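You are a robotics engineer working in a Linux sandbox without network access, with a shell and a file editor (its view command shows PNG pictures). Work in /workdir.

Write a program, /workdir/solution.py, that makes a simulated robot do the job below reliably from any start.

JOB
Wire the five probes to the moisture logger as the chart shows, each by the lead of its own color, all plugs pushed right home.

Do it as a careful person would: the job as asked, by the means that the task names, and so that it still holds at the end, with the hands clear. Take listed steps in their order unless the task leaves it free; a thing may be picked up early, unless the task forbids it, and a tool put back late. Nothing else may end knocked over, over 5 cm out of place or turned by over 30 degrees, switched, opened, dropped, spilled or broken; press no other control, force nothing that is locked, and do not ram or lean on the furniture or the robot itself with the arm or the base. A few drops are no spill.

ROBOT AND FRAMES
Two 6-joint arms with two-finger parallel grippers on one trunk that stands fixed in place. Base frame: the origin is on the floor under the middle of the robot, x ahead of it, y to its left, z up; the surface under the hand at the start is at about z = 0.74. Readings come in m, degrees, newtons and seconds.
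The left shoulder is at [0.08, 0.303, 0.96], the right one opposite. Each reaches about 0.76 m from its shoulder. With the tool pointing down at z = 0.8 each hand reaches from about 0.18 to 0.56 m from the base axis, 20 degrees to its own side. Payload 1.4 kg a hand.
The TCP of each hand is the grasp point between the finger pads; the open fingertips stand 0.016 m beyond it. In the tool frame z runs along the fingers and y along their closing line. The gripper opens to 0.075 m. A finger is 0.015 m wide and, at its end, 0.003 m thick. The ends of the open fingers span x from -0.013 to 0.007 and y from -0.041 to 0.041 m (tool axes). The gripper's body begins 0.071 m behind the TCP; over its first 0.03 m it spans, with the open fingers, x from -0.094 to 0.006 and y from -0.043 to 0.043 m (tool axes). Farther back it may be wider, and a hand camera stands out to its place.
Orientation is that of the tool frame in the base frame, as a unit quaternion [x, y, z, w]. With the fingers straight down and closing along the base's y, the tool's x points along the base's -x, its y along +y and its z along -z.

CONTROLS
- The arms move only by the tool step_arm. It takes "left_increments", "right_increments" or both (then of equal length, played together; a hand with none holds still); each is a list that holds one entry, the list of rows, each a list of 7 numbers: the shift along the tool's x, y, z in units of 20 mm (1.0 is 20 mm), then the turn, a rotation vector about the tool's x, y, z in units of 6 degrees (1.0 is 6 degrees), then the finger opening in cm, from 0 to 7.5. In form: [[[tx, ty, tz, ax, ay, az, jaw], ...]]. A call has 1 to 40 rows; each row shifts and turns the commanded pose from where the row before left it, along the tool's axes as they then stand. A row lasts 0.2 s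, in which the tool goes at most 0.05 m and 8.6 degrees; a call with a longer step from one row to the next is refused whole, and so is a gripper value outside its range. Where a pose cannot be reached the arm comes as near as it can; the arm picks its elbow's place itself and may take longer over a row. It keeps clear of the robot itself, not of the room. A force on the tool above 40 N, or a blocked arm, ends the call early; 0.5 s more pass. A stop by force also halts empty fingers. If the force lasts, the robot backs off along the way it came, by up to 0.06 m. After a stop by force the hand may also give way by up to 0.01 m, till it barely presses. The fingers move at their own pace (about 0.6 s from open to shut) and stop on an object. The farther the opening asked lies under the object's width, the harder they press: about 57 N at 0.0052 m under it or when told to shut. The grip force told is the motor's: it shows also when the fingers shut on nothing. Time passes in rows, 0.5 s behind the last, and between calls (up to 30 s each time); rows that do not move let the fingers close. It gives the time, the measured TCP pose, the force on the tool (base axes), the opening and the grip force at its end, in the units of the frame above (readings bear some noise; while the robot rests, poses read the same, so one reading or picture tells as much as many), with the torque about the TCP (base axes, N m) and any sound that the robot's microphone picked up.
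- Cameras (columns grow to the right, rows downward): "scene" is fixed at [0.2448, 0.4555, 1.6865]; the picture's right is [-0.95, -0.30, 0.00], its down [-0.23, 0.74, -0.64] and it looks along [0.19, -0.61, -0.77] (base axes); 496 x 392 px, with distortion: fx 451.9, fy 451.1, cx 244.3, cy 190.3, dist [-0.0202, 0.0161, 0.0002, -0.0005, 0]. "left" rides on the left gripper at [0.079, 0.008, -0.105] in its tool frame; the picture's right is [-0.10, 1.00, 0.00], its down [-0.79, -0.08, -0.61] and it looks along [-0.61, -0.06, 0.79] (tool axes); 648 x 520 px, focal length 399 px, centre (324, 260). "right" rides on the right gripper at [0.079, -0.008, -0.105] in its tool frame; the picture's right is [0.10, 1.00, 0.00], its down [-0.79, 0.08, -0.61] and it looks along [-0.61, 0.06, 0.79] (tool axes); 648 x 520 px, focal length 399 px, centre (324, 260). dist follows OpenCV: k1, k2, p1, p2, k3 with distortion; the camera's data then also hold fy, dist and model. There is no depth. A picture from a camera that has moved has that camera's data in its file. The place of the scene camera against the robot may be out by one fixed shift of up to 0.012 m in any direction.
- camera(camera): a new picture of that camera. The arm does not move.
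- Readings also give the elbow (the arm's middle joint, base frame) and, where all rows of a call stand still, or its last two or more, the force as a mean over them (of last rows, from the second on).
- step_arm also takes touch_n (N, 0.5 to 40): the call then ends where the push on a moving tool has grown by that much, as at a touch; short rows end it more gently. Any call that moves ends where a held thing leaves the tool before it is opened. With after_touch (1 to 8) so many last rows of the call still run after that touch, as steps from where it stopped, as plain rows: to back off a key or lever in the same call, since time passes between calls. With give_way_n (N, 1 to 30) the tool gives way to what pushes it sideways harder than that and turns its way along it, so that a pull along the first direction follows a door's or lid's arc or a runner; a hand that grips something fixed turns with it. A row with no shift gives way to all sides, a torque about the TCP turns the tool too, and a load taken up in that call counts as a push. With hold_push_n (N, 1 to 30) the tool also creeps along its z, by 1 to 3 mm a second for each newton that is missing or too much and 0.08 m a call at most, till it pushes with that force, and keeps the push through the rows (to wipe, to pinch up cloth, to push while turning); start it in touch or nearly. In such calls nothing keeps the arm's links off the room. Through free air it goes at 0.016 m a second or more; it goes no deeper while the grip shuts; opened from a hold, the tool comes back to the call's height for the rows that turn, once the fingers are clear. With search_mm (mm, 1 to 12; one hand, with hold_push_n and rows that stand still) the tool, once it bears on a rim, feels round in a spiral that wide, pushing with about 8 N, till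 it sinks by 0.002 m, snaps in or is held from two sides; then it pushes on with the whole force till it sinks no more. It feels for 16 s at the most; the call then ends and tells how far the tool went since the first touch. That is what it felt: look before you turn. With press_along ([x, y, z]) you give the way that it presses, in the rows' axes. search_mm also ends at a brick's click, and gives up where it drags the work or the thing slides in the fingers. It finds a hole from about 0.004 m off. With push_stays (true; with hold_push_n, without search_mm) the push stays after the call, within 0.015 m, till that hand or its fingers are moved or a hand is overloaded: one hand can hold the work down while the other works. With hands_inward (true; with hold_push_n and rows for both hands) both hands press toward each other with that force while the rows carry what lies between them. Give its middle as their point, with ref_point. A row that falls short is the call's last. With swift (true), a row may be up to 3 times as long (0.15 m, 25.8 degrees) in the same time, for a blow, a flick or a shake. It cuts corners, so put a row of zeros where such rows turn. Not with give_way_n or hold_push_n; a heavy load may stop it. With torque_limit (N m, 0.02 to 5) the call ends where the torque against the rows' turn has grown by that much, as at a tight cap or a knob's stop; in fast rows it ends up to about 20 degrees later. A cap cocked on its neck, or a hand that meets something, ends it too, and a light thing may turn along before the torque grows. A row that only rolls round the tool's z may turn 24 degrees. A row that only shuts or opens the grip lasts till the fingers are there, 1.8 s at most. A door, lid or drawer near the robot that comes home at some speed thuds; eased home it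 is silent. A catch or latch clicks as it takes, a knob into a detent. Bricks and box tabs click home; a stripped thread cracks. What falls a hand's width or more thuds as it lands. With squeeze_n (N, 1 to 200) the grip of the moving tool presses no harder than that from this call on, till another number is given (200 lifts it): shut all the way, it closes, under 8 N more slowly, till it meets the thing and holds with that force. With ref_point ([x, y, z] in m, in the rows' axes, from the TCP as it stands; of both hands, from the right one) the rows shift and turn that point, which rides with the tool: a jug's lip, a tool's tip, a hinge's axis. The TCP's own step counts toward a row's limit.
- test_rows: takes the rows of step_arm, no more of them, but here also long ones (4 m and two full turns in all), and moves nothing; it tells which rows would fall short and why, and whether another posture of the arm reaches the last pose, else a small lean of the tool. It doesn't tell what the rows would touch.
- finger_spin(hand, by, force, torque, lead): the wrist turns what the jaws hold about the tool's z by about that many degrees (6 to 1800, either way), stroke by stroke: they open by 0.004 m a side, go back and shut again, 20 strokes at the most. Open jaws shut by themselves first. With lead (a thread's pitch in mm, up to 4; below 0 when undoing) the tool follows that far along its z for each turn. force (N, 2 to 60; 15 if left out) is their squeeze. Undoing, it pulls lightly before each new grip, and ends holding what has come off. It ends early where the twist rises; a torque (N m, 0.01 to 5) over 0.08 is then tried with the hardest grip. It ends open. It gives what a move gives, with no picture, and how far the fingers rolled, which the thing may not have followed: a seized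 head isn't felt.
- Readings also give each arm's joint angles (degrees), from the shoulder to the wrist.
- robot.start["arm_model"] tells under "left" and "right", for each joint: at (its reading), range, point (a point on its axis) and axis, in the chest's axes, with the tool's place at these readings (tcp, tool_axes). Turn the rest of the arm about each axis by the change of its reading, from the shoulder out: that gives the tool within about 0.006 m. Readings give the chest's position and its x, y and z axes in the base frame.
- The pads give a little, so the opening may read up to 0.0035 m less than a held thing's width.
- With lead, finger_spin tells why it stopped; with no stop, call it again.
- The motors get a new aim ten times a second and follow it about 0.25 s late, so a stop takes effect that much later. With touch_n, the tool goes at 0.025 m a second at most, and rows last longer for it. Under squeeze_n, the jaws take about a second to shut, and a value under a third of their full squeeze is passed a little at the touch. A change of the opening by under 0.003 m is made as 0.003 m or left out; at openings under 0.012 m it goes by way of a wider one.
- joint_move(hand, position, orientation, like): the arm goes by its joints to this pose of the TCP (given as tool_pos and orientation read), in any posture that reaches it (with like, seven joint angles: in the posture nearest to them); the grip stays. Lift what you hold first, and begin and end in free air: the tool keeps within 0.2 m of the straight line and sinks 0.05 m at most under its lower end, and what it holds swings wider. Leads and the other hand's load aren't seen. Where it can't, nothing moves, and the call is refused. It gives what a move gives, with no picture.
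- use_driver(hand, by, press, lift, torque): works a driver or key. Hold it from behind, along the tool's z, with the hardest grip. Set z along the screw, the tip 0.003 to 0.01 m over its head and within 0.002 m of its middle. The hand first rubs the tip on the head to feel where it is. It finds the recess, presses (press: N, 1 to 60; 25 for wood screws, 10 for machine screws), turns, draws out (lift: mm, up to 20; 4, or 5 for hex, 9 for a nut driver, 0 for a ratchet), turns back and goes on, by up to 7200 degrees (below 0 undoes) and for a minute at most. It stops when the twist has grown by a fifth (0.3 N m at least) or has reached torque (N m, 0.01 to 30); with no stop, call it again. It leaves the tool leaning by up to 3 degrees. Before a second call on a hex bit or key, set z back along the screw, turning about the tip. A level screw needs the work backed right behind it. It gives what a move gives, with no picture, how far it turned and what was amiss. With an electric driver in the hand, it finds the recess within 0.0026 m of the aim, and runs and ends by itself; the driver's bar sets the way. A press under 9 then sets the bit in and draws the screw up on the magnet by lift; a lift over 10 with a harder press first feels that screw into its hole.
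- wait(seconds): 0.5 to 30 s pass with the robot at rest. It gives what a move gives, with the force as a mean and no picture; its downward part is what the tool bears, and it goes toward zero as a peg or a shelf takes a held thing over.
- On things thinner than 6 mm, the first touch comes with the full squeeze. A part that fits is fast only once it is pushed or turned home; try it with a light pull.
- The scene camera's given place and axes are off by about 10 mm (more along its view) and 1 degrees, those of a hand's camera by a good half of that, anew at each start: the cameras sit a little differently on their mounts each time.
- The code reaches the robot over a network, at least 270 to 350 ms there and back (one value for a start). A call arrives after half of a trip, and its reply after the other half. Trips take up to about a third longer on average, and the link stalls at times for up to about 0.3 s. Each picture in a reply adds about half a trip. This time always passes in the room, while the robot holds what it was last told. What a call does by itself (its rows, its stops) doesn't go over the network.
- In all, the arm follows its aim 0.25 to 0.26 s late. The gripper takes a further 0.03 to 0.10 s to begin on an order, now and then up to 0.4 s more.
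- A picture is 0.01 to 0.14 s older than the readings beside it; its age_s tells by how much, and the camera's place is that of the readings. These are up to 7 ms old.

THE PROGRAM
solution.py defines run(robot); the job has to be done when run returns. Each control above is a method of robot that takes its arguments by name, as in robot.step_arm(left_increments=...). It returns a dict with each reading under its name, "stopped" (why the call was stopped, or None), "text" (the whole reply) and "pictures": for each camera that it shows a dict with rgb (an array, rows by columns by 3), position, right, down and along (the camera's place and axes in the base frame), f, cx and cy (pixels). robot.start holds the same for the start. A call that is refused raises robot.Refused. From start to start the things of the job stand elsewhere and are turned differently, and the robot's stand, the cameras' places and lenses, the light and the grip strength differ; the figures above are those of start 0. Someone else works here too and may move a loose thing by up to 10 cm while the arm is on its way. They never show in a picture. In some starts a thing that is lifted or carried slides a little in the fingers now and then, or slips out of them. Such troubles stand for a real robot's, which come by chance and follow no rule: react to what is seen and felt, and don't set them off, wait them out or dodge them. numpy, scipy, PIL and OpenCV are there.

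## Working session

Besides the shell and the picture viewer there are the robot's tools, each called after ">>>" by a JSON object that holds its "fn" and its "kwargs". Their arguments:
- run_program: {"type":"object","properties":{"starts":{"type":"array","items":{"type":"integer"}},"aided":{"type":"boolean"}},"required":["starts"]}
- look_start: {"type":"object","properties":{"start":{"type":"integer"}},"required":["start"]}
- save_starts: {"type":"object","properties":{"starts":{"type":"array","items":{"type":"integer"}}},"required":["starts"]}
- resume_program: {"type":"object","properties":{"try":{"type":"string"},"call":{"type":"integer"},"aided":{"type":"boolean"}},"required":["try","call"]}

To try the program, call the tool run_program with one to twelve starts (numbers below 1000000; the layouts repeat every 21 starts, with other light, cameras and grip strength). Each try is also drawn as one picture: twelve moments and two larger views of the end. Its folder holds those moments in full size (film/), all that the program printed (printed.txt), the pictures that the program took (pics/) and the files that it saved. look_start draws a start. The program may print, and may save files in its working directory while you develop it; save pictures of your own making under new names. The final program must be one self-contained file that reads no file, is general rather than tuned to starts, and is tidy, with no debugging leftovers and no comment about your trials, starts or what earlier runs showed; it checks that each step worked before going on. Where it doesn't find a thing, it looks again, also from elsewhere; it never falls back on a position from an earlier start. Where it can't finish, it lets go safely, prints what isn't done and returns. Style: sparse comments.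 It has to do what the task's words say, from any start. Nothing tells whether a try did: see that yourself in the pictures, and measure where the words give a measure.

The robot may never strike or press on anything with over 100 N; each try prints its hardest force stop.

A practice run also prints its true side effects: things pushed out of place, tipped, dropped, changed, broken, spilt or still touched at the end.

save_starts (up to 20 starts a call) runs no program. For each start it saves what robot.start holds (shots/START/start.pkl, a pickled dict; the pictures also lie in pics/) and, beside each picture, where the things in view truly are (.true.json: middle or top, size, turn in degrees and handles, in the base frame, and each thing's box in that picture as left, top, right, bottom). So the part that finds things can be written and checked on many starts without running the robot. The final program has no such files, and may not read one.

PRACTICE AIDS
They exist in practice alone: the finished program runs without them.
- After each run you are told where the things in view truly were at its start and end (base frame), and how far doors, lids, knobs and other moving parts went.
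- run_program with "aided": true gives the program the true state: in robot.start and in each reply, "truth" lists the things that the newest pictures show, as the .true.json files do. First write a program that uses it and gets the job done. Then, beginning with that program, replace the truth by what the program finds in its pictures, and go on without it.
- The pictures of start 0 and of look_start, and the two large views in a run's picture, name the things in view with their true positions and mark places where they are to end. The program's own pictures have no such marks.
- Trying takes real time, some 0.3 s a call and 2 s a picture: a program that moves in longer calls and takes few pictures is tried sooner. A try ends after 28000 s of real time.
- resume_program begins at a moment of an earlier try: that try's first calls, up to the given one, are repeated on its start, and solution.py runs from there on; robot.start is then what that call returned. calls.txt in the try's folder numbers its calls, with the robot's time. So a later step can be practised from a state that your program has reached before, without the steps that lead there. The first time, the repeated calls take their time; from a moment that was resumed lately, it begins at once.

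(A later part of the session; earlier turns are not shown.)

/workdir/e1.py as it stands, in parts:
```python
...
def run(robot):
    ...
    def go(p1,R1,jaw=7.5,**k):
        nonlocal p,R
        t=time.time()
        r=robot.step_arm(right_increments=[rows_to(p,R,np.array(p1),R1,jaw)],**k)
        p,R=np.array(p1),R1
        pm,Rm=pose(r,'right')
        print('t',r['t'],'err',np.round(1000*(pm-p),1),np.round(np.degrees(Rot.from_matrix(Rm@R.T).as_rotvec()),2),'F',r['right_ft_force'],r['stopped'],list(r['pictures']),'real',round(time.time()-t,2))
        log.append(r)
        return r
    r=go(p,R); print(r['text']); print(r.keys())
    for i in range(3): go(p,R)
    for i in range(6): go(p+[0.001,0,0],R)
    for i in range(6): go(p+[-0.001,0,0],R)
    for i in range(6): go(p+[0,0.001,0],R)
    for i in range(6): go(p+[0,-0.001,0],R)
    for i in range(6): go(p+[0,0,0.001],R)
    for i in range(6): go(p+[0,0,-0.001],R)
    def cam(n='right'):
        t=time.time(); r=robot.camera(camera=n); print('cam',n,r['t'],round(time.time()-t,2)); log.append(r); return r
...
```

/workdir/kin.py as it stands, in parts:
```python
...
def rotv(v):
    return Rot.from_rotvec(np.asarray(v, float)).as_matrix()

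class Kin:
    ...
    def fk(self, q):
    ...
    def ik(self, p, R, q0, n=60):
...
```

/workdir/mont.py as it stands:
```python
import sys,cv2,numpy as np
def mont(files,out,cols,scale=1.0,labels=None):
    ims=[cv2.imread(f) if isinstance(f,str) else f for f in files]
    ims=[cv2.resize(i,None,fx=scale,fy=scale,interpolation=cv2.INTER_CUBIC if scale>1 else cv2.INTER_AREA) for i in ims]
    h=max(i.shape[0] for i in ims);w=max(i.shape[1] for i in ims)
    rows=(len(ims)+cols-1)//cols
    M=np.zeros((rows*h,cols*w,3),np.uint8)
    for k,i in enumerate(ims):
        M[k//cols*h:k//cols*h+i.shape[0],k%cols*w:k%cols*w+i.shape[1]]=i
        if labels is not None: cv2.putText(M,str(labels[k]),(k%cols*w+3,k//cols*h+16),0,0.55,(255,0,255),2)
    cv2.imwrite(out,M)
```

>>> {"fn": "run_program", "kwargs": {"starts": [0], "aided": true}}

```text
start 0: the program crashed; ended at 47 s after 42 calls; force stops 0; side effects: none; picture: runs/003_start0/film.png
truly, at the start (base frame, m): blue probe lead middle [0.395, -0.561, 0.743]; blue probe plug middle [0.35, -0.442, 0.746], turned 19.0 degrees; blue probe plug middle [0.397, -0.433, 0.746], turned 34.0 degrees; green probe lead middle [0.666, -0.275, 0.743]; green probe plug middle [0.614, -0.166, 0.746], turned -161.0 degrees; green probe plug middle [0.657, -0.144, 0.746], turned -159.0 degrees; yellow probe lead middle [0.361, -0.073, 0.743]; yellow probe plug middle [0.328, 0.04, 0.746], turned 141.0 degrees; yellow probe plug middle [0.376, 0.043, 0.746], turned 10.0 degrees; white probe lead middle [0.593, 0.059, 0.743]; white probe plug middle [0.502, 0.153, 0.746], turned -171.0 degrees; white probe plug middle [0.547, 0.167, 0.746], turned -171.0 degrees; red probe lead middle [0.689, -0.582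, 0.743]; red probe plug middle [0.669, -0.456, 0.746], turned 37.0 degrees; red probe plug middle [0.718, -0.458, 0.746], turned 168.0 degrees; moisture logger middle [0.379, -0.265, 0.762], turned -89.0 degrees
truly, at the end (base frame, m): blue probe lead middle [0.395, -0.561, 0.743]; blue probe plug middle [0.35, -0.442, 0.746], turned 19.0 degrees; blue probe plug middle [0.397, -0.433, 0.746], turned 34.0 degrees; green probe lead middle [0.666, -0.275, 0.743]; green probe plug middle [0.614, -0.166, 0.746], turned -161.0 degrees; green probe plug middle [0.657, -0.144, 0.746], turned -159.0 degrees; yellow probe lead middle [0.361, -0.073, 0.743]; yellow probe plug middle [0.328, 0.04, 0.746], turned 141.0 degrees; yellow probe plug middle [0.376, 0.043, 0.746], turned 10.0 degrees; white probe lead middle [0.593, 0.059, 0.743]; white probe plug middle [0.502, 0.153, 0.746], turned -171.0 degrees; white probe plug middle [0.547, 0.167, 0.746], turned -171.0 degrees; red probe lead middle [0.689, -0.582, 0.743]; red probe plug middle [0.669, -0.456, 0.746], turned 37.0 degrees; red probe plug middle [0.718, -0.458, 0.746], turned 168.0 degrees; moisture logger middle [0.379, -0.265, 0.762], turned -89.0 degrees
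[ 1.6 -3.1  0. ] [-0.   -0.23  0.23] F [3.7, -3.1, 1.4] None [] real 0.53
t 22.9 err [ 1.5 -4.   0. ] [-0.   -0.11  0.12] F [3.6, -3.0, 1.7] None [] real 0.66
t 24.0 err [ 1.6 -3.4 -0.4] [0.   0.   0.11] F [4.6, -4.4, 2.1] None [] real 0.5
t 25.1 err [ 1.6 -2.2 -0.5] [0.   0.   0.11] F [5.4, -2.8, 1.9] None [] real 0.48
t 26.1 err [ 1.5 -1.3 -0.5] [0.   0.   0.11] F [3.6, -1.3, 0.8] None [] real 0.49
t 27.2 err [ 1.3 -0.5 -0.6] [0.12 0.11 0.11] F [1.9, -0.4, 0.8] None [] real 0.49
t 28.3 err [ 0.9 -0.2 -0.7] [ 0.12  0.11 -0.  ] F [1.6, -0.5, 0.9] None [] real 0.7
t 29.3 err [ 0.8  0.6 -0.7] [ 0.12  0.11 -0.  ] F [1.7, -0.5, 1.0] None [] real 0.53
t 30.4 err [ 0.7  1.2 -0.7] [ 0.12  0.11 -0.  ] F [0.5, -0.2, -0.3] None [] real 0.54
t 31.5 err [ 0.6  1.2 -1.6] [ 0.12  0.11 -0.  ] F [-0.3, 0.6, -1.7] None [] real 0.54
t 32.5 err [ 0.6  1.1 -2.6] [ 0.12  0.11 -0.  ] F [0.2, 0.8, -1.0] None [] real 0.55
t 33.6 err [ 0.4  1.2 -3.5] [ 0.12  0.11 -0.  ] F [-1.5, 0.8, -1.5] None [] real 0.75
t 34.7 err [-0.1  1.3 -4.2] [ 0.12  0.23 -0.  ] F [-1.2, 0.8, -2.0] None [] real 0.47
t 35.8 err [-1.   1.8 -5. ] [ 0.23  0.46 -0.  ] F [-2.3, 1.3, -2.8] None [] real 0.51
t 36.8 err [-1.   1.9 -5. ] [ 0.23  0.46 -0.  ] F [-3.0, 1.4, -4.0] None [] real 0.48
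t 38.0 err [-1.1  1.9 -3.9] [ 0.23  0.46 -0.  ] F [-2.1, 1.6, -2.4] None [] real 0.55
t 39.1 err [-0.9  1.8 -2.9] [ 0.23  0.46 -0.  ] F [-0.7, 1.1, -2.3] None [] real 0.7
t 40.2 err [-0.8  1.7 -1.9] [ 0.23  0.46 -0.  ] F [-1.0, 1.0, -1.2] None [] real 0.51
t 41.3 err [-0.6  1.4 -0.9] [ 0.23  0.34 -0.12] F [1.1, 0.8, 0.1] None [] real 0.5
t 42.4 err [-0.6  1.3  0.4] [ 0.23  0.34 -0.12] F [0.9, -0.2, -0.7] None [] real 0.49
t 43.5 err [-0.4  1.2  1.3] [ 0.12  0.34 -0.12] F [1.9, -0.2, 1.1] None [] real 0.51
t 46.2 err [-7.2 -4.   2.4] [-0.34  0.8   0.8 ] F [-6.7, -1.0, -1.0] None [] real 1.38
Traceback (most recent call last):
  File "solution.py", line 78, in run
    go([0.40,-0.265,0.88],DOWN); r=cam(); print(r['text']); print(r.get('truth'))
                                   ~~~^^
  File "solution.py", line 77, in cam
    t=time.time(); r=robot.camera(camera=n); print('cam',n,r['t'],round(time.time()-t,2)); log.append(r); return r
                                                           ~^^^^^
KeyError: 't'
```

```bash
cd /workdir; ls -R runs/003_start0 | head -30; head -60 runs/003_start0/printed.txt | cut -c1-400; head -5 runs/003_start0/calls.txt | cut -c1-300
```

```text
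runs/003_start0:
calls.txt
film
film.png
pics
printed.txt
solution.py

runs/003_start0/film:
00_0s.png
01_5s.png
02_11s.png
03_11s.png
04_16s.png
05_22s.png
06_27s.png
07_33s.png
08_38s.png
09_38s.png
10_44s.png
11_47s.png

runs/003_start0/pics:
000_left.json
000_left.png
000_right.json
000_right.png
000_scene.json
000_scene.png
050_right.json
dict_keys(['stopped', 'text', 't', 'left_tool_pos', 'left_orientation', 'left_ft_force', 'left_ft_torque', 'left_opening', 'left_finger_force', 'left_joint angles', 'left_elbow', 'right_tool_pos', 'right_orientation', 'right_ft_force', 'right_ft_torque', 'right_opening', 'right_finger_force', 'right_joint angles', 'right_elbow', 'chest position', 'chest axes', 'truth', 'pictures', 'arm_model'])
t 0.9 err [0.1 0.1 0. ] [0.   0.   0.11] F [-0.3, -0.1, 0.3] None [] real 0.49
t: 0.9
left_tool_pos: [0.3149, 0.3457, 0.9716]
left_orientation: [-0.004, 1.0, 0.001, -0.01]
left_ft_force: [0.7, 0.4, 0.8]
left_mean force: [0.19, 0.0, -0.12]
left_ft_torque: [-0.03, -0.02, 0.02]
left_opening: 0.0751
left_finger_force: 0.1
left_joint angles: [-8.6, 7.6, 0.0, 98.6, 74.9, 90.3, -8.1]
left_elbow: [0.114, 0.308, 1.222]
right_tool_pos: [0.3217, -0.4274, 0.9716]
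right_orientation: [0.003, 1.0, -0.006, -0.001]
right_ft_force: [-0.3, -0.1, 0.3]
right_mean force: [-0.45, 0.28, 0.22]
right_ft_torque: [-0.01, -0.01, -0.02]
right_opening: 0.0751
right_finger_force: 0.0
right_joint angles: [-22.4, 12.7, 0.0, 92.3, 74.7, 90.7, -22.0]
right_elbow: [0.1319, -0.3299, 1.2169]
right joints allow a turn about the tool's z of: [150.0, -100.0]
chest position: [0.0001, -0.0, 0.9601]
chest axes: [[1.0, 0.0, 0.0], [0.0, 1.0, 0.0], [0.0, 0.0, 1.0]]
dict_keys(['stopped', 'text', 't', 'left_tool_pos', 'left_orientation', 'left_ft_force', 'left_mean force', 'left_ft_torque', 'left_opening', 'left_finger_force', 'left_joint angles', 'left_elbow', 'right_tool_pos', 'right_orientation', 'right_ft_force', 'right_mean force', 'right_ft_torque', 'right_opening', 'right_finger_force', 'right_joint angles', 'right_elbow', "right joints allow a turn abo
t 2.0 err [0.1 0.1 0. ] [0.   0.   0.11] F [0.2, -0.4, -0.7] None [] real 0.51
t 3.1 err [0.1 0.1 0. ] [0.   0.   0.11] F [0.5, 1.1, -0.7] None [] real 0.53
t 4.2 err [0.1 0.1 0. ] [0.   0.   0.11] F [0.4, 1.1, -0.8] None [] real 0.53
t 5.2 err [-0.8  0.4 -0.1] [0.   0.   0.11] F [-0.5, 1.5, -1.4] None [] real 0.57
t 6.3 err [-1.8  0.3 -0.1] [0.   0.   0.11] F [-1.1, 1.1, -0.8] None [] real 0.75
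t 7.4 err [-2.7  0.5 -0.1] [0.   0.   0.11] F [-3.2, 1.5, -2.3] None [] real 0.5
t 8.5 err [-3.6  0.5 -0.2] [0.   0.   0.23] F [-6.0, 2.6, -2.6] None [] real 0.54
t 9.5 err [-4.   0.5  0.1] [-0.   -0.11  0.23] F [-6.5, 2.3, -2.9] None [] real 0.54
t 10.6 err [-3.9  0.2  0.2] [-0.   -0.23  0.23] F [-6.6, 2.7, -4.1] None [] real 0.55
t 11.7 err [-2.8  0.2  0.3] [-0.   -0.23  0.23] F [-6.7, 2.1, -2.5] None [] real 0.66
t 12.8 err [-1.8  0.   0.4] [-0.12 -0.23  0.23] F [-5.6, 2.3, -2.7] None [] real 0.51
t 13.8 err [-0.8 -0.3  0.6] [-0.12 -0.34  0.12] F [-2.1, 1.2, -1.0] None [] real 0.5
t 14.9 err [ 0.3 -0.3  0.6] [-0.12 -0.34  0.12] F [-0.7, -0.7, -0.5] None [] real 0.5
t 16.0 err [ 1.2 -0.7  0.7] [-0.12 -0.34  0.12] F [0.2, -0.2, 0.7] None [] real 0.49
t 17.3 err [ 2.1 -0.8  0.7] [-0.12 -0.34  0.12] F [3.3, -1.4, 0.9] None [] real 0.73
t 18.3 err [ 2.1 -1.6  0.7] [-0.12 -0.34  0.12] F [2.8, -1.5, 1.7] None [] real 0.49
t 19.4 err [ 2.3 -1.9  0.6] [-0.12 -0.34  0.23] F [3.2, -1.5, 1.7] None [] real 0.49
t 20.7 err [ 1.7 -2.5  0. ] [-0.   -0.23  0.23] F [4.0, -1.8, 2.3] None [] real 0.6
t 21.8 err [ 1.6 -3.1  0. ] [-0.   -0.23  0.23] F [3.7, -3.1, 1.4] None [] real 0.53
t 22.9 err [ 1.5 -4.   0. ] [-0.   -0.11  0.12] F [3.6, -3.0, 1.7] None [] real 0.66
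t 24.0 err [ 1.6 -3.4 -0.4] [0.   0.   0.11] F [4.6, -4.4, 2.1] None [] real 0.5
t 25.1 err [ 1.6 -2.2 -0.5] [0.   0.   0.11] F [5.4, -2.8, 1.9] None [] real 0.48
t 26.1 err [ 1.5 -1.3 -0.5] [0.   0.   0.11] F [3.6, -1.3, 0.8] None [] real 0.49
t 27.2 err [ 1.3 -0.5 -0.6] [0.12 0.11 0.11] F [1.9, -0.4, 0.8] None [] real 0.49
t 28.3 err [ 0.9 -0.2 -0.7] [ 0.12  0.11 -0.  ] F [1.6, -0.5, 0.9] None [] real 0.7
t 29.3 err [ 0.8  0.6 -0.7] [ 0.12  0.11 -0.  ] F [1.7, -0.5, 1.0] None [] real 0.53
t 30.4 err [ 0.7  1.2 -0.7] [ 0.12  0.11 -0.  ] F [0.5, -0.2, -0.3] None [] real 0.54
t 31.5 err [ 0.6  1.2 -1.6] [ 0.12  0.11 -0.  ] F [-0.3, 0.6, -1.7] None [] real 0.54
t 32.5 err [ 0.6  1.1 -2.6] [ 0.12  0.11 -0.  ] F [0.2, 0.8, -1.0] None [] real 0.55
t 33.6 err [ 0.4  1.2 -3.5] [ 0.12  0.11 -0.  ] F [-1.5, 0.8, -1.5] None [] real 0.75
t 34.7 err [-0.1  1.3 -4.2] [ 0.12  0.23 -0.  ] F [-1.2, 0.8, -2.0] None [] real 0.47
t 35.8 err [-1.   1.8 -5. ] [ 0.23  0.46 -0.  ] F [-2.3, 1.3, -2.8] None [] real 0.51
t 36.8 err [-1.   1.9 -5. ] [ 0.23  0.46 -0.  ] F [-3.0, 1.4, -4.0] None [] real 0.48
t 38.0 err [-1.1  1.9 -3.9] [ 0.23  0.46 -0.  ] F [-2.1, 1.6, -2.4] None [] real 0.55
t 39.1 err [-0.9  1.8 -2.9] [ 0.23  0.46 -0.  ] F [-0.7, 1.1, -2.3] None [] real 0.7
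1 0.9 s step_arm
2 2.0 s step_arm
3 3.1 s step_arm
4 4.2 s step_arm
5 5.2 s step_arm
```

```bash
cd /workdir; python3 - <<'E'
s=open('e1.py').read()
a=s.index("    for i in range(3): go(p,R)"); b=s.index("    def cam(")
s=s[:a]+s[b:]
s=s.replace("n,r['t'],round","n,round").replace("r=go(p,R); print(r['text']); print(r.keys())","")
open('e1.py','w').write(s)
E
cat kin.py e1.py > solution.py
```

```text
(no output)
```

>>> {"fn": "run_program", "kwargs": {"starts": [0], "aided": true}}

```text
start 0: the program ran to its end; ended at 24 s after 18 calls; force stops 0; side effects: none; picture: runs/004_start0/film.png
truly, at the start (base frame, m): blue probe lead middle [0.395, -0.561, 0.743]; blue probe plug middle [0.35, -0.442, 0.746], turned 19.0 degrees; blue probe plug middle [0.397, -0.433, 0.746], turned 34.0 degrees; green probe lead middle [0.666, -0.275, 0.743]; green probe plug middle [0.614, -0.166, 0.746], turned -161.0 degrees; green probe plug middle [0.657, -0.144, 0.746], turned -159.0 degrees; yellow probe lead middle [0.361, -0.073, 0.743]; yellow probe plug middle [0.328, 0.04, 0.746], turned 141.0 degrees; yellow probe plug middle [0.376, 0.043, 0.746], turned 10.0 degrees; white probe lead middle [0.593, 0.059, 0.743]; white probe plug middle [0.502, 0.153, 0.746], turned -171.0 degrees; white probe plug middle [0.547, 0.167, 0.746], turned -171.0 degrees; red probe lead middle [0.689, -0.582, 0.743]; red probe plug middle [0.669, -0.456, 0.746], turned 37.0 degrees; red probe plug middle [0.718, -0.458, 0.746], turned 168.0 degrees; moisture logger middle [0.379, -0.265, 0.762], turned -89.0 degrees
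truly, at the end (base frame, m): blue probe lead middle [0.395, -0.561, 0.743]; blue probe plug middle [0.35, -0.442, 0.746], turned 19.0 degrees; blue probe plug middle [0.397, -0.433, 0.746], turned 34.0 degrees; green probe lead middle [0.666, -0.275, 0.743]; green probe plug middle [0.614, -0.166, 0.746], turned -161.0 degrees; green probe plug middle [0.657, -0.144, 0.746], turned -159.0 degrees; yellow probe lead middle [0.362, -0.073, 0.743]; yellow probe plug middle [0.328, 0.04, 0.746], turned 164.0 degrees; yellow probe plug middle [0.376, 0.043, 0.746], turned 9.0 degrees; white probe lead middle [0.593, 0.059, 0.743]; white probe plug middle [0.502, 0.153, 0.746], turned -171.0 degrees; white probe plug middle [0.547, 0.167, 0.746], turned -171.0 degrees; red probe lead middle [0.689, -0.582, 0.743]; red probe plug middle [0.669, -0.456, 0.746], turned 37.0 degrees; red probe plug middle [0.718, -0.458, 0.746], turned 168.0 degrees; moisture logger middle [0.379, -0.264, 0.762], turned -89.0 degrees
oot_top_z': [0.74, 0.753]}, {'name': 'yellow probe lead', 'centre': [0.361, -0.073, 0.743], 'corners': [[0.378, 0.019, 0.746], [0.33, 0.016, 0.746], [0.33, -0.136, 0.742], [0.402, -0.134, 0.742]], 'top_z': 0.746}, {'name': 'yellow probe plug', 'centre': [0.328, 0.04, 0.746], 'size': [0.013, 0.013, 0.052], 'yaw': 141.0, 'tilt': 90, 'foot_top_z': [0.74, 0.753]}, {'name': 'yellow probe plug', 'centre': [0.376, 0.043, 0.746], 'size': [0.013, 0.013, 0.052], 'yaw': 10.0, 'tilt': 90, 'foot_top_z': [0.74, 0.753]}, {'name': 'white probe lead', 'centre': [0.593, 0.059, 0.743], 'corners': [[0.555, 0.145, 0.746], [0.509, 0.13, 0.746], [0.629, -0.018, 0.742], [0.655, -0.002, 0.742]], 'top_z': 0.746}, {'name': 'white probe plug', 'centre': [0.502, 0.153, 0.746], 'size': [0.013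, 0.013, 0.052], 'yaw': -171.0, 'tilt': 90, 'foot_top_z': [0.74, 0.753]}, {'name': 'white probe plug', 'centre': [0.547, 0.167, 0.746], 'size': [0.013, 0.013, 0.052], 'yaw': -171.0, 'tilt': 90, 'foot_top_z': [0.74, 0.753]}, {'name': 'red probe lead', 'centre': [0.689, -0.582, 0.743], 'corners': [[0.669, -0.48, 0.746], [0.666, -0.662, 0.742], [0.707, -0.663, 0.742], [0.717, -0.482, 0.746]], 'top_z': 0.746}, {'name': 'red probe plug', 'centre': [0.669, -0.456, 0.746], 'size': [0.013, 0.013, 0.052], 'yaw': 37.0, 'tilt': 90, 'foot_top_z': [0.74, 0.753]}, {'name': 'red probe plug', 'centre': [0.718, -0.458, 0.746], 'size': [0.013, 0.013, 0.052], 'yaw': 168.0, 'tilt': 90, 'foot_top_z': [0.74, 0.753]}, {'name': 'moisture logger', 'centre': [0.379, -0.265, 0.762], 'size': [0.24, 0.085, 0.045], 'yaw': -89.0, 'tilt': 0, 'foot_top_z': [0.74, 0.785]}]
t 4.5 err [-1.1 -1.8  8.4] [-0.34 -0.11  0.34] F [0.3, -0.8, 2.4] None [] real 0.89
cam right 0.73
t 7.1 err [ 3.3 -1.3  7.1] [-0.11 -1.15  0.23] F [1.3, -1.2, 2.0] None [] real 1.32
t 8.2 err [ 3.2 -1.3  7. ] [-0.11 -1.15  0.23] F [0.1, -0.7, 2.1] None [] real 0.75
cam right 0.76
t 10.3 err [  0.5  -1.6 -10.8] [-0.34  0.34  0.23] F [-0.6, 0.0, -2.1] None [] real 0.89
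t 12.2 err [8.5 4.5 2.4] [ 0.   -3.21  0.  ] F [-8.6, 0.6, -1.9] None [] real 1.0
cam right 0.8
t 15.4 err [39.4 74.1  5.2] [-3.67 -9.3  -0.8 ] F [-8.5, 3.1, -2.4] None [] real 1.51
cam right 0.66
t 18.5 err [ 1.9 82.  -4.1] [-0.11  1.38  0.69] F [5.5, -1.6, -0.4] None [] real 1.48
cam right 0.97
t 20.7 err [ 5.1 84.6 19.2] [-0.34  0.46  0.23] F [4.6, -1.6, 13.9] None [] real 1.11
cam right 0.92
cam scene 0.97
t 23.7 err [  4.   83.5 -12.3] [-0.69 -0.23  0.23] F [-0.5, -1.4, -2.5] None [] real 2.19
```

```bash
cd /workdir; ls runs/004_start0/pics; python3 -c "
import pickle
L=pickle.load(open('runs/004_start0/log.pkl','rb'))
for r in L[:2]+L[7:11]: print(r['text'][:1500].split('right_tool_pos')[0][:300] if 'right_tool_pos' in r['text'] else '', '...', r['text'].split('right_tool_pos')[-1][:900], list(r)); print()
from mont import *
import glob
f=sorted(glob.glob('runs/004_start0/pics/0[0-9][0-9]_right.png'))[1:]
print(f)
mont(f[:4],'v/a.png',2,1.2);mont(f[4:],'v/b.png',2,1.2)
"
```

```text
000_left.json
000_left.png
000_right.json
000_right.png
000_scene.json
000_scene.png
002_right.json
002_right.png
004_right.json
004_right.png
008_right.json
008_right.png
012_right.json
012_right.png
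014_right.json
014_right.png
017_right.json
017_right.png
019_right.json
019_right.png
020_scene.json
020_scene.png
t: 2.5
left_tool_pos: [0.3149, 0.3457, 0.9716]
left_orientation: [-0.004, 1.0, 0.001, -0.01]
left_ft_force: [0.7, 0.4, 0.8]
left_ft_torque: [0.02, 0.0, -0.02]
left_opening: 0.0751
left_finger_force: 0.1
left_joint angles: [-8.6, 7.6, 0.0, 98.6, 74.9, 90.3, -8.1]
left_elbow: [0.114, 0.308, 1.222]
 ... : [0.3919, -0.2686, 0.8823]
right_orientation: [-0.009, 1.0, -0.003, -0.005]
right_ft_force: [-7.1, -1.2, -0.8]
right_ft_torque: [-0.1, 0.09, 0.09]
right_opening: 0.0751
right_finger_force: 0.0
right_joint angles: [5.0, 26.7, 0.0, 94.1, 59.8, 90.3, 4.0]
right_elbow: [0.1979, -0.2881, 1.196]
right joints allow a turn about the tool's z of: [110.0, -130.0]
chest position: [0.0001, -0.0, 0.9601]
chest axes: [[1.0, 0.0, 0.0], [0.0, 1.0, 0.0], [0.0, 0.0, 1.0]] ['stopped', 'text', 't', 'left_tool_pos', 'left_orientation', 'left_ft_force', 'left_ft_torque', 'left_opening', 'left_finger_force', 'left_joint angles', 'left_elbow', 'right_tool_pos', 'right_orientation', 'right_ft_force', 'right_ft_torque', 'right_opening', 'right_finger_force', 'right_joint angles', 'right_elbow', "right joints allow a turn about the tool's z of", 'chest position', 'chest axes', 'truth', 'pictures']

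 ... taken ['stopped', 'text', 'taken', 'truth', 'pictures']

t: 10.3
left_tool_pos: [0.3149, 0.3457, 0.9716]
left_orientation: [-0.004, 1.0, 0.001, -0.01]
left_ft_force: [1.3, 0.2, 0.4]
left_ft_torque: [0.01, 0.02, 0.01]
left_opening: 0.0751
left_finger_force: 0.1
left_joint angles: [-8.6, 7.6, 0.0, 98.6, 74.9, 90.3, -8.1]
left_elbow: [0.114, 0.308, 1.222]
 ... : [0.4005, -0.2666, 0.8692]
right_orientation: [-0.002, 1.0, -0.003, -0.003]
right_ft_force: [-0.6, 0.0, -2.1]
right_ft_torque: [-0.04, -0.1, 0.02]
right_opening: 0.0751
right_finger_force: 0.1
right_joint angles: [5.1, 29.3, 0.0, 93.3, 57.9, 90.2, 4.8]
right_elbow: [0.2078, -0.287, 1.19]
right joints allow a turn about the tool's z of: [110.0, -130.0]
chest position: [0.0001, -0.0, 0.9601]
chest axes: [[1.0, 0.0, 0.0], [0.0, 1.0, 0.0], [0.0, 0.0, 1.0]] ['stopped', 'text', 't', 'left_tool_pos', 'left_orientation', 'left_ft_force', 'left_ft_torque', 'left_opening', 'left_finger_force', 'left_joint angles', 'left_elbow', 'right_tool_pos', 'right_orientation', 'right_ft_force', 'right_ft_torque', 'right_opening', 'right_finger_force', 'right_joint angles', 'right_elbow', "right joints allow a turn about the tool's z of", 'chest position', 'chest axes', 'truth', 'pictures']

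t: 12.2
left_tool_pos: [0.3149, 0.3457, 0.9716]
left_orientation: [-0.004, 1.0, 0.001, -0.01]
left_ft_force: [0.1, 0.1, 0.0]
left_ft_torque: [-0.02, 0.01, -0.03]
left_opening: 0.0751
left_finger_force: 0.1
left_joint angles: [-8.6, 7.6, 0.0, 98.6, 74.9, 90.3, -8.1]
left_elbow: [0.114, 0.308, 1.222]
 ... : [0.5285, -0.2605, 0.8624]
right_orientation: [0.0, 1.0, 0.0, 0.028]
right_ft_force: [-8.6, 0.6, -1.9]
right_ft_torque: [0.01, -0.02, -0.12]
right_opening: 0.0751
right_finger_force: 0.0
right_joint angles: [4.5, 60.1, 0.0, 40.6, 76.1, 90.3, 4.5]
right_elbow: [0.3081, -0.2799, 1.0911]
right joints allow a turn about the tool's z of: [110.0, -120.0]
chest position: [0.0001, -0.0, 0.9601]
chest axes: [[1.0, 0.0, 0.0], [0.0, 1.0, 0.0], [0.0, 0.0, 1.0]] ['stopped', 'text', 't', 'left_tool_pos', 'left_orientation', 'left_ft_force', 'left_ft_torque', 'left_opening', 'left_finger_force', 'left_joint angles', 'left_elbow', 'right_tool_pos', 'right_orientation', 'right_ft_force', 'right_ft_torque', 'right_opening', 'right_finger_force', 'right_joint angles', 'right_elbow', "right joints allow a turn about the tool's z of", 'chest position', 'chest axes', 'truth', 'pictures']

 ... taken ['stopped', 'text', 'taken', 'truth', 'pictures']

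t: 15.4
left_tool_pos: [0.3149, 0.3457, 0.9716]
left_orientation: [-0.004, 1.0, 0.001, -0.01]
left_ft_force: [0.0, 0.3, 0.6]
left_ft_torque: [0.02, -0.01, -0.02]
left_opening: 0.0751
left_finger_force: 0.1
left_joint angles: [-8.6, 7.6, 0.0, 98.6, 74.9, 90.3, -8.1]
left_elbow: [0.114, 0.308, 1.222]
 ... : [0.5394, -0.4859, 0.8652]
right_orientation: [0.007, 0.996, -0.032, 0.081]
right_ft_force: [-8.5, 3.1, -2.4]
right_ft_torque: [-0.34, -0.94, -0.05]
right_opening: 0.0751
right_finger_force: 0.0
right_joint angles: [-19.5, 69.7, 0.0, 21.0, 79.3, 90.5, -18.7]
right_elbow: [0.3121, -0.3892, 1.0519]
right hand out of reach, approached as far as the arm can: row 9 (row 9: joint 4 at its end (1 is at the shoulder); short by 0.013 m and 0.0 degrees)
right joints allow a turn about the tool's z of: [10.0, -100.0]
chest position: [0.0001, -0.0, 0.9601]
chest axes: [[1.0, -0.0001, 0.0], [0.0001, 1.0, 0.0], [0.0, 0.0, 1.0]] ['stopped', 'text', 't', 'left_tool_pos', 'left_orientation', 'left_ft_force', 'left_ft_torque', 'left_opening', 'left_finger_force', 'left_joint angles', 'left_elbow', 'right_tool_pos', 'right_orientation', 'right_ft_force', 'right_ft_torque', 'right_opening', 'right_finger_force', 'right_joint angles', 'right_elbow', 'right hand out of reach, approached as far as the arm can', "right joints allow a turn about the tool's z of", 'chest position', 'chest axes', 'truth', 'pictures']

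['runs/004_start0/pics/002_right.png', 'runs/004_start0/pics/004_right.png', 'runs/004_start0/pics/008_right.png', 'runs/004_start0/pics/012_right.png', 'runs/004_start0/pics/014_right.png', 'runs/004_start0/pics/017_right.png', 'runs/004_start0/pics/019_right.png']
```

View /workdir/v/a.png

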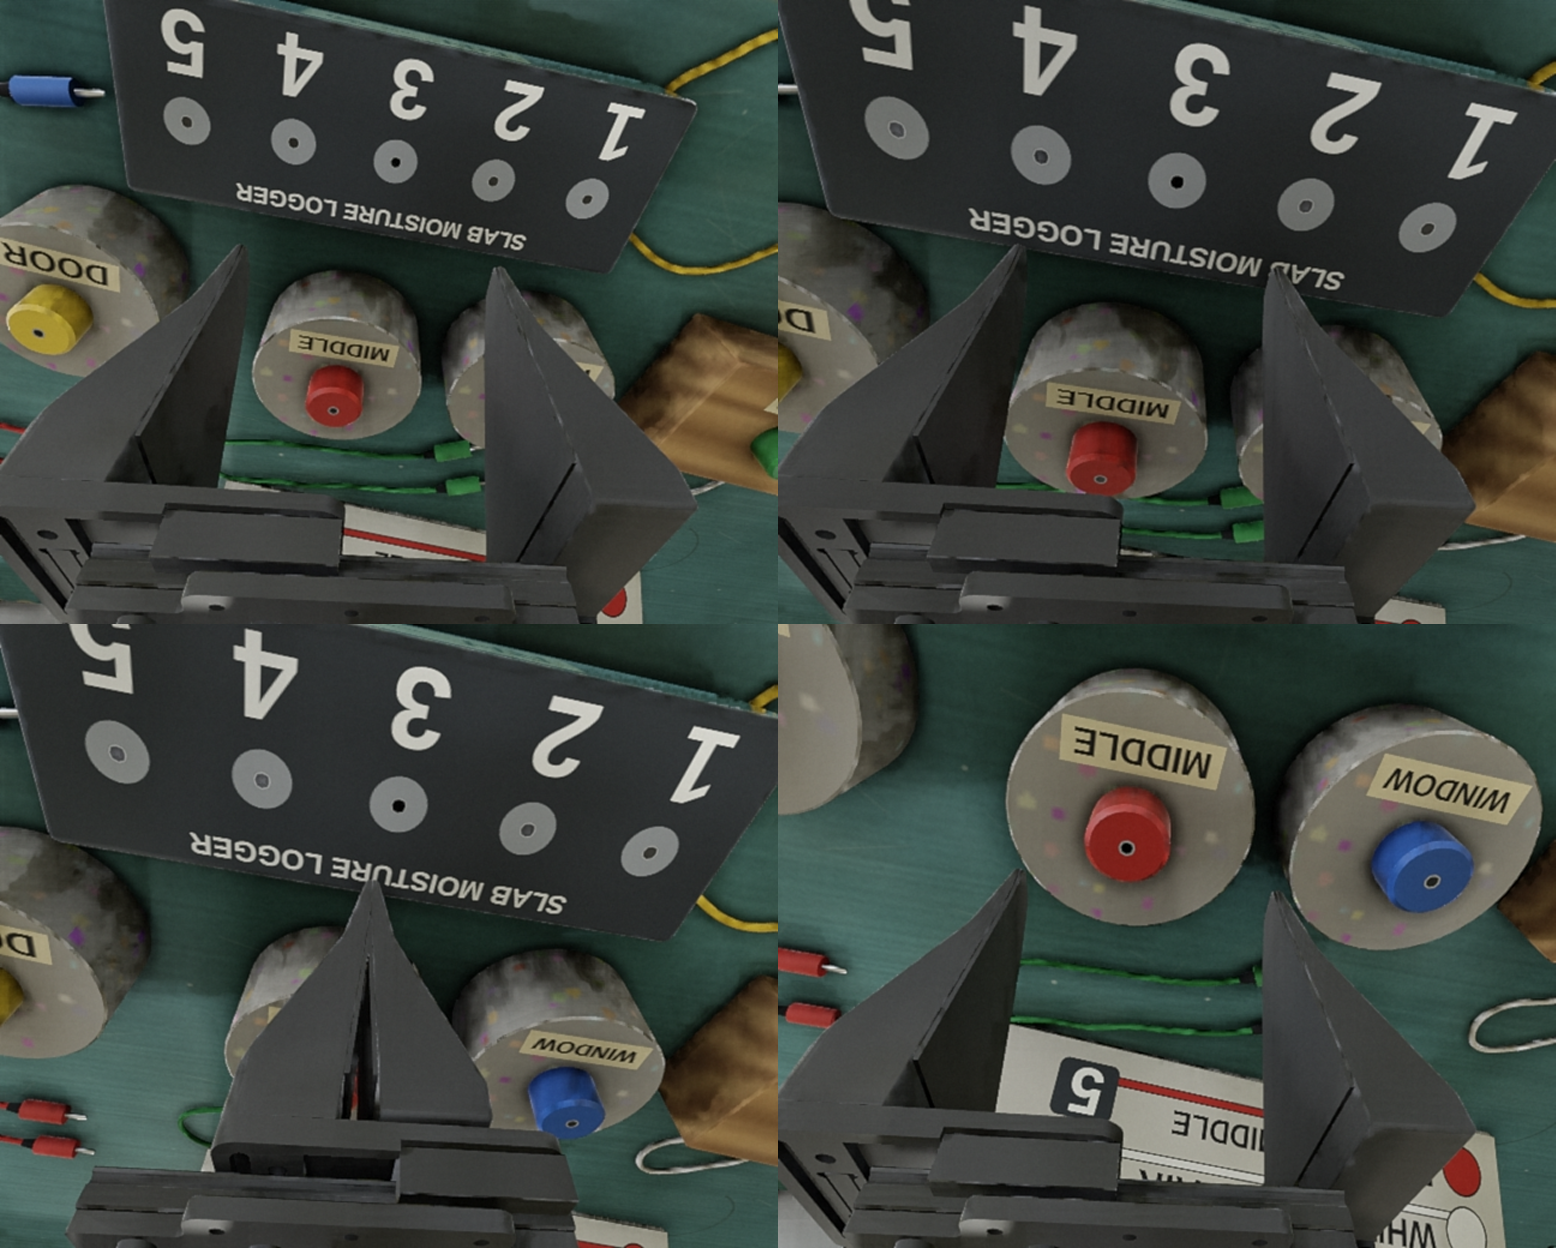

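View /workdir/v/b.png

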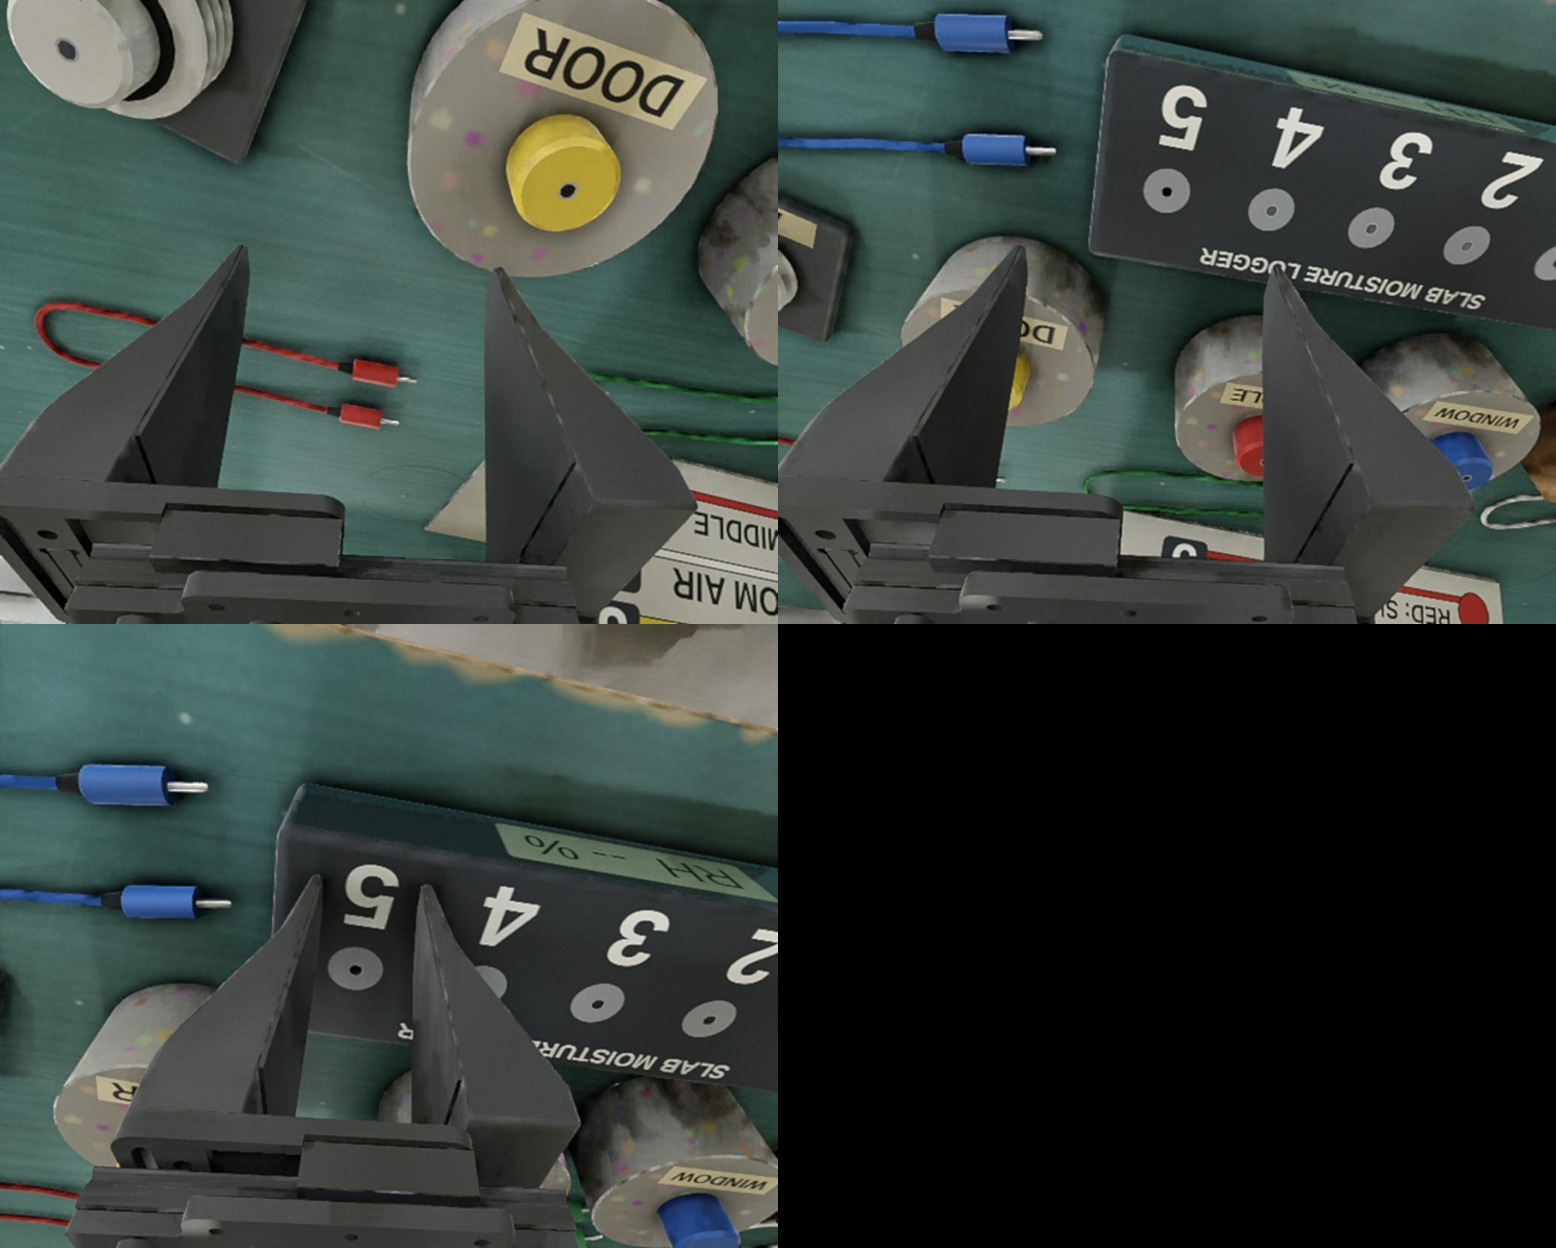

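```bash
cd /workdir; cat > ecommon.py <<'E'
import time, pickle
np.set_printoptions(precision=2,suppress=True,linewidth=200)
def pose(r, s):
    return np.array(r[s+'_tool_pos']), Rot.from_quat(r[s+'_orientation']).as_matrix()
def rows_to(p0,R0,p1,R1,jaw,v=0.025,w=7):
    rv=Rot.from_matrix(R0.T@R1).as_rotvec()
    n=int(max(1,np.ceil(np.linalg.norm(p1-p0)/v),np.ceil(np.degrees(np.linalg.norm(rv))/w)))
    rows=[];R=R0
    for i in range(n):
        rows.append([*(R.T@(p1-p0)/n/0.02),*(np.degrees(rv)/n/6),jaw]); R=R@rotv(rv/n)
    return [[float(x) for x in r] for r in rows]
DOWN=np.diag([-1.,1,-1])
def qof(r,s): return np.radians(r[s+'_joint angles'])[[0,1,3,4,5,6]]
E
cat > e2.py <<'E'
def run(robot):
    st=robot.start; S='right'
    K=Kin(st,S); p,R=pose(st,S); last=st
    def rep(r,tag=''):
        nonlocal last
        pm,Rm=pose(r,S); q=qof(r,S)
        qm,_=K.ik(pm,Rm,q); qc,_=K.ik(p,R,q)
        dq=np.degrees(q-qof(last,S)); last=r
        print(tag,'t',r['t'],'err',1000*(pm-p),'dq',dq,'lag',np.degrees(qc-qm),'fkerr',np.round(np.abs(np.degrees(qm-q)).max(),2),'F',r[S+'_ft_force'],r['stopped'])
        return r
    def go(p1,R1,jaw=7.5,hold=0,v=0.025,tag='',**k):
        nonlocal p,R
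        r=robot.step_arm(right_increments=[rows_to(p,R,np.array(p1),R1,jaw,v)+[[0]*6+[jaw]]*hold],**k)
        p,R=np.array(p1),R1
        return rep(r,tag)
    def jm(p1,R1):
        nonlocal p,R
        p,R=np.array(p1),R1
        return rep(robot.joint_move(hand=S,position=[float(x) for x in p],orientation=[float(x) for x in Rot.from_matrix(R).as_quat()]),'jm')
    r=jm([0.38,-0.3,0.9],DOWN); print(r['text'])
    go(p,R,hold=3)
    q0,_=K.ik(p,R,qof(r,S))
    rng=np.random.default_rng(0)
    for i in range(8):
        s=np.array([1,1,1,1,1,1])*(1 if i%2==0 else -1) if i<4 else rng.choice([-1,1],6)
        p1,R1,_,_=K.fk(q0+np.radians(s*[2,2,2,3,3,4][0:6] if False else s*np.array([2,2,2,3,3,4])))
        go(p1,R1,hold=0 if i<2 else 3,tag='q')
    jm([0.36,-0.41,0.85],DOWN)
    for tilt in (10,35):
        Rt=rotv([0,-np.radians(tilt),0])@DOWN
        jm([0.39,-0.285,0.84],Rt)
        go(p,R,0,hold=4)
        r=go(p+[0,0,-0.06],R,0,v=0.004,touch_n=5,tag='touch'); print(r['text'].split('right_elbow')[1])
        p,R=pose(r,S)
        go(p,R,0,hold=3,tag='still')
        for i in range(7):
            r=go(p+[0,0,-0.005],R,0,hold=2,tag='push')
            if r['stopped']: p,R=pose(r,S); break
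        robot.camera(camera=S)
        go(p+[0,0,0.08],R,0,hold=2,tag='up')
        go(p+[0,0,-0.02],R,0,hold=2,tag='down')
E
cat kin.py ecommon.py e2.py > solution.py
```

```text
(no output)
```

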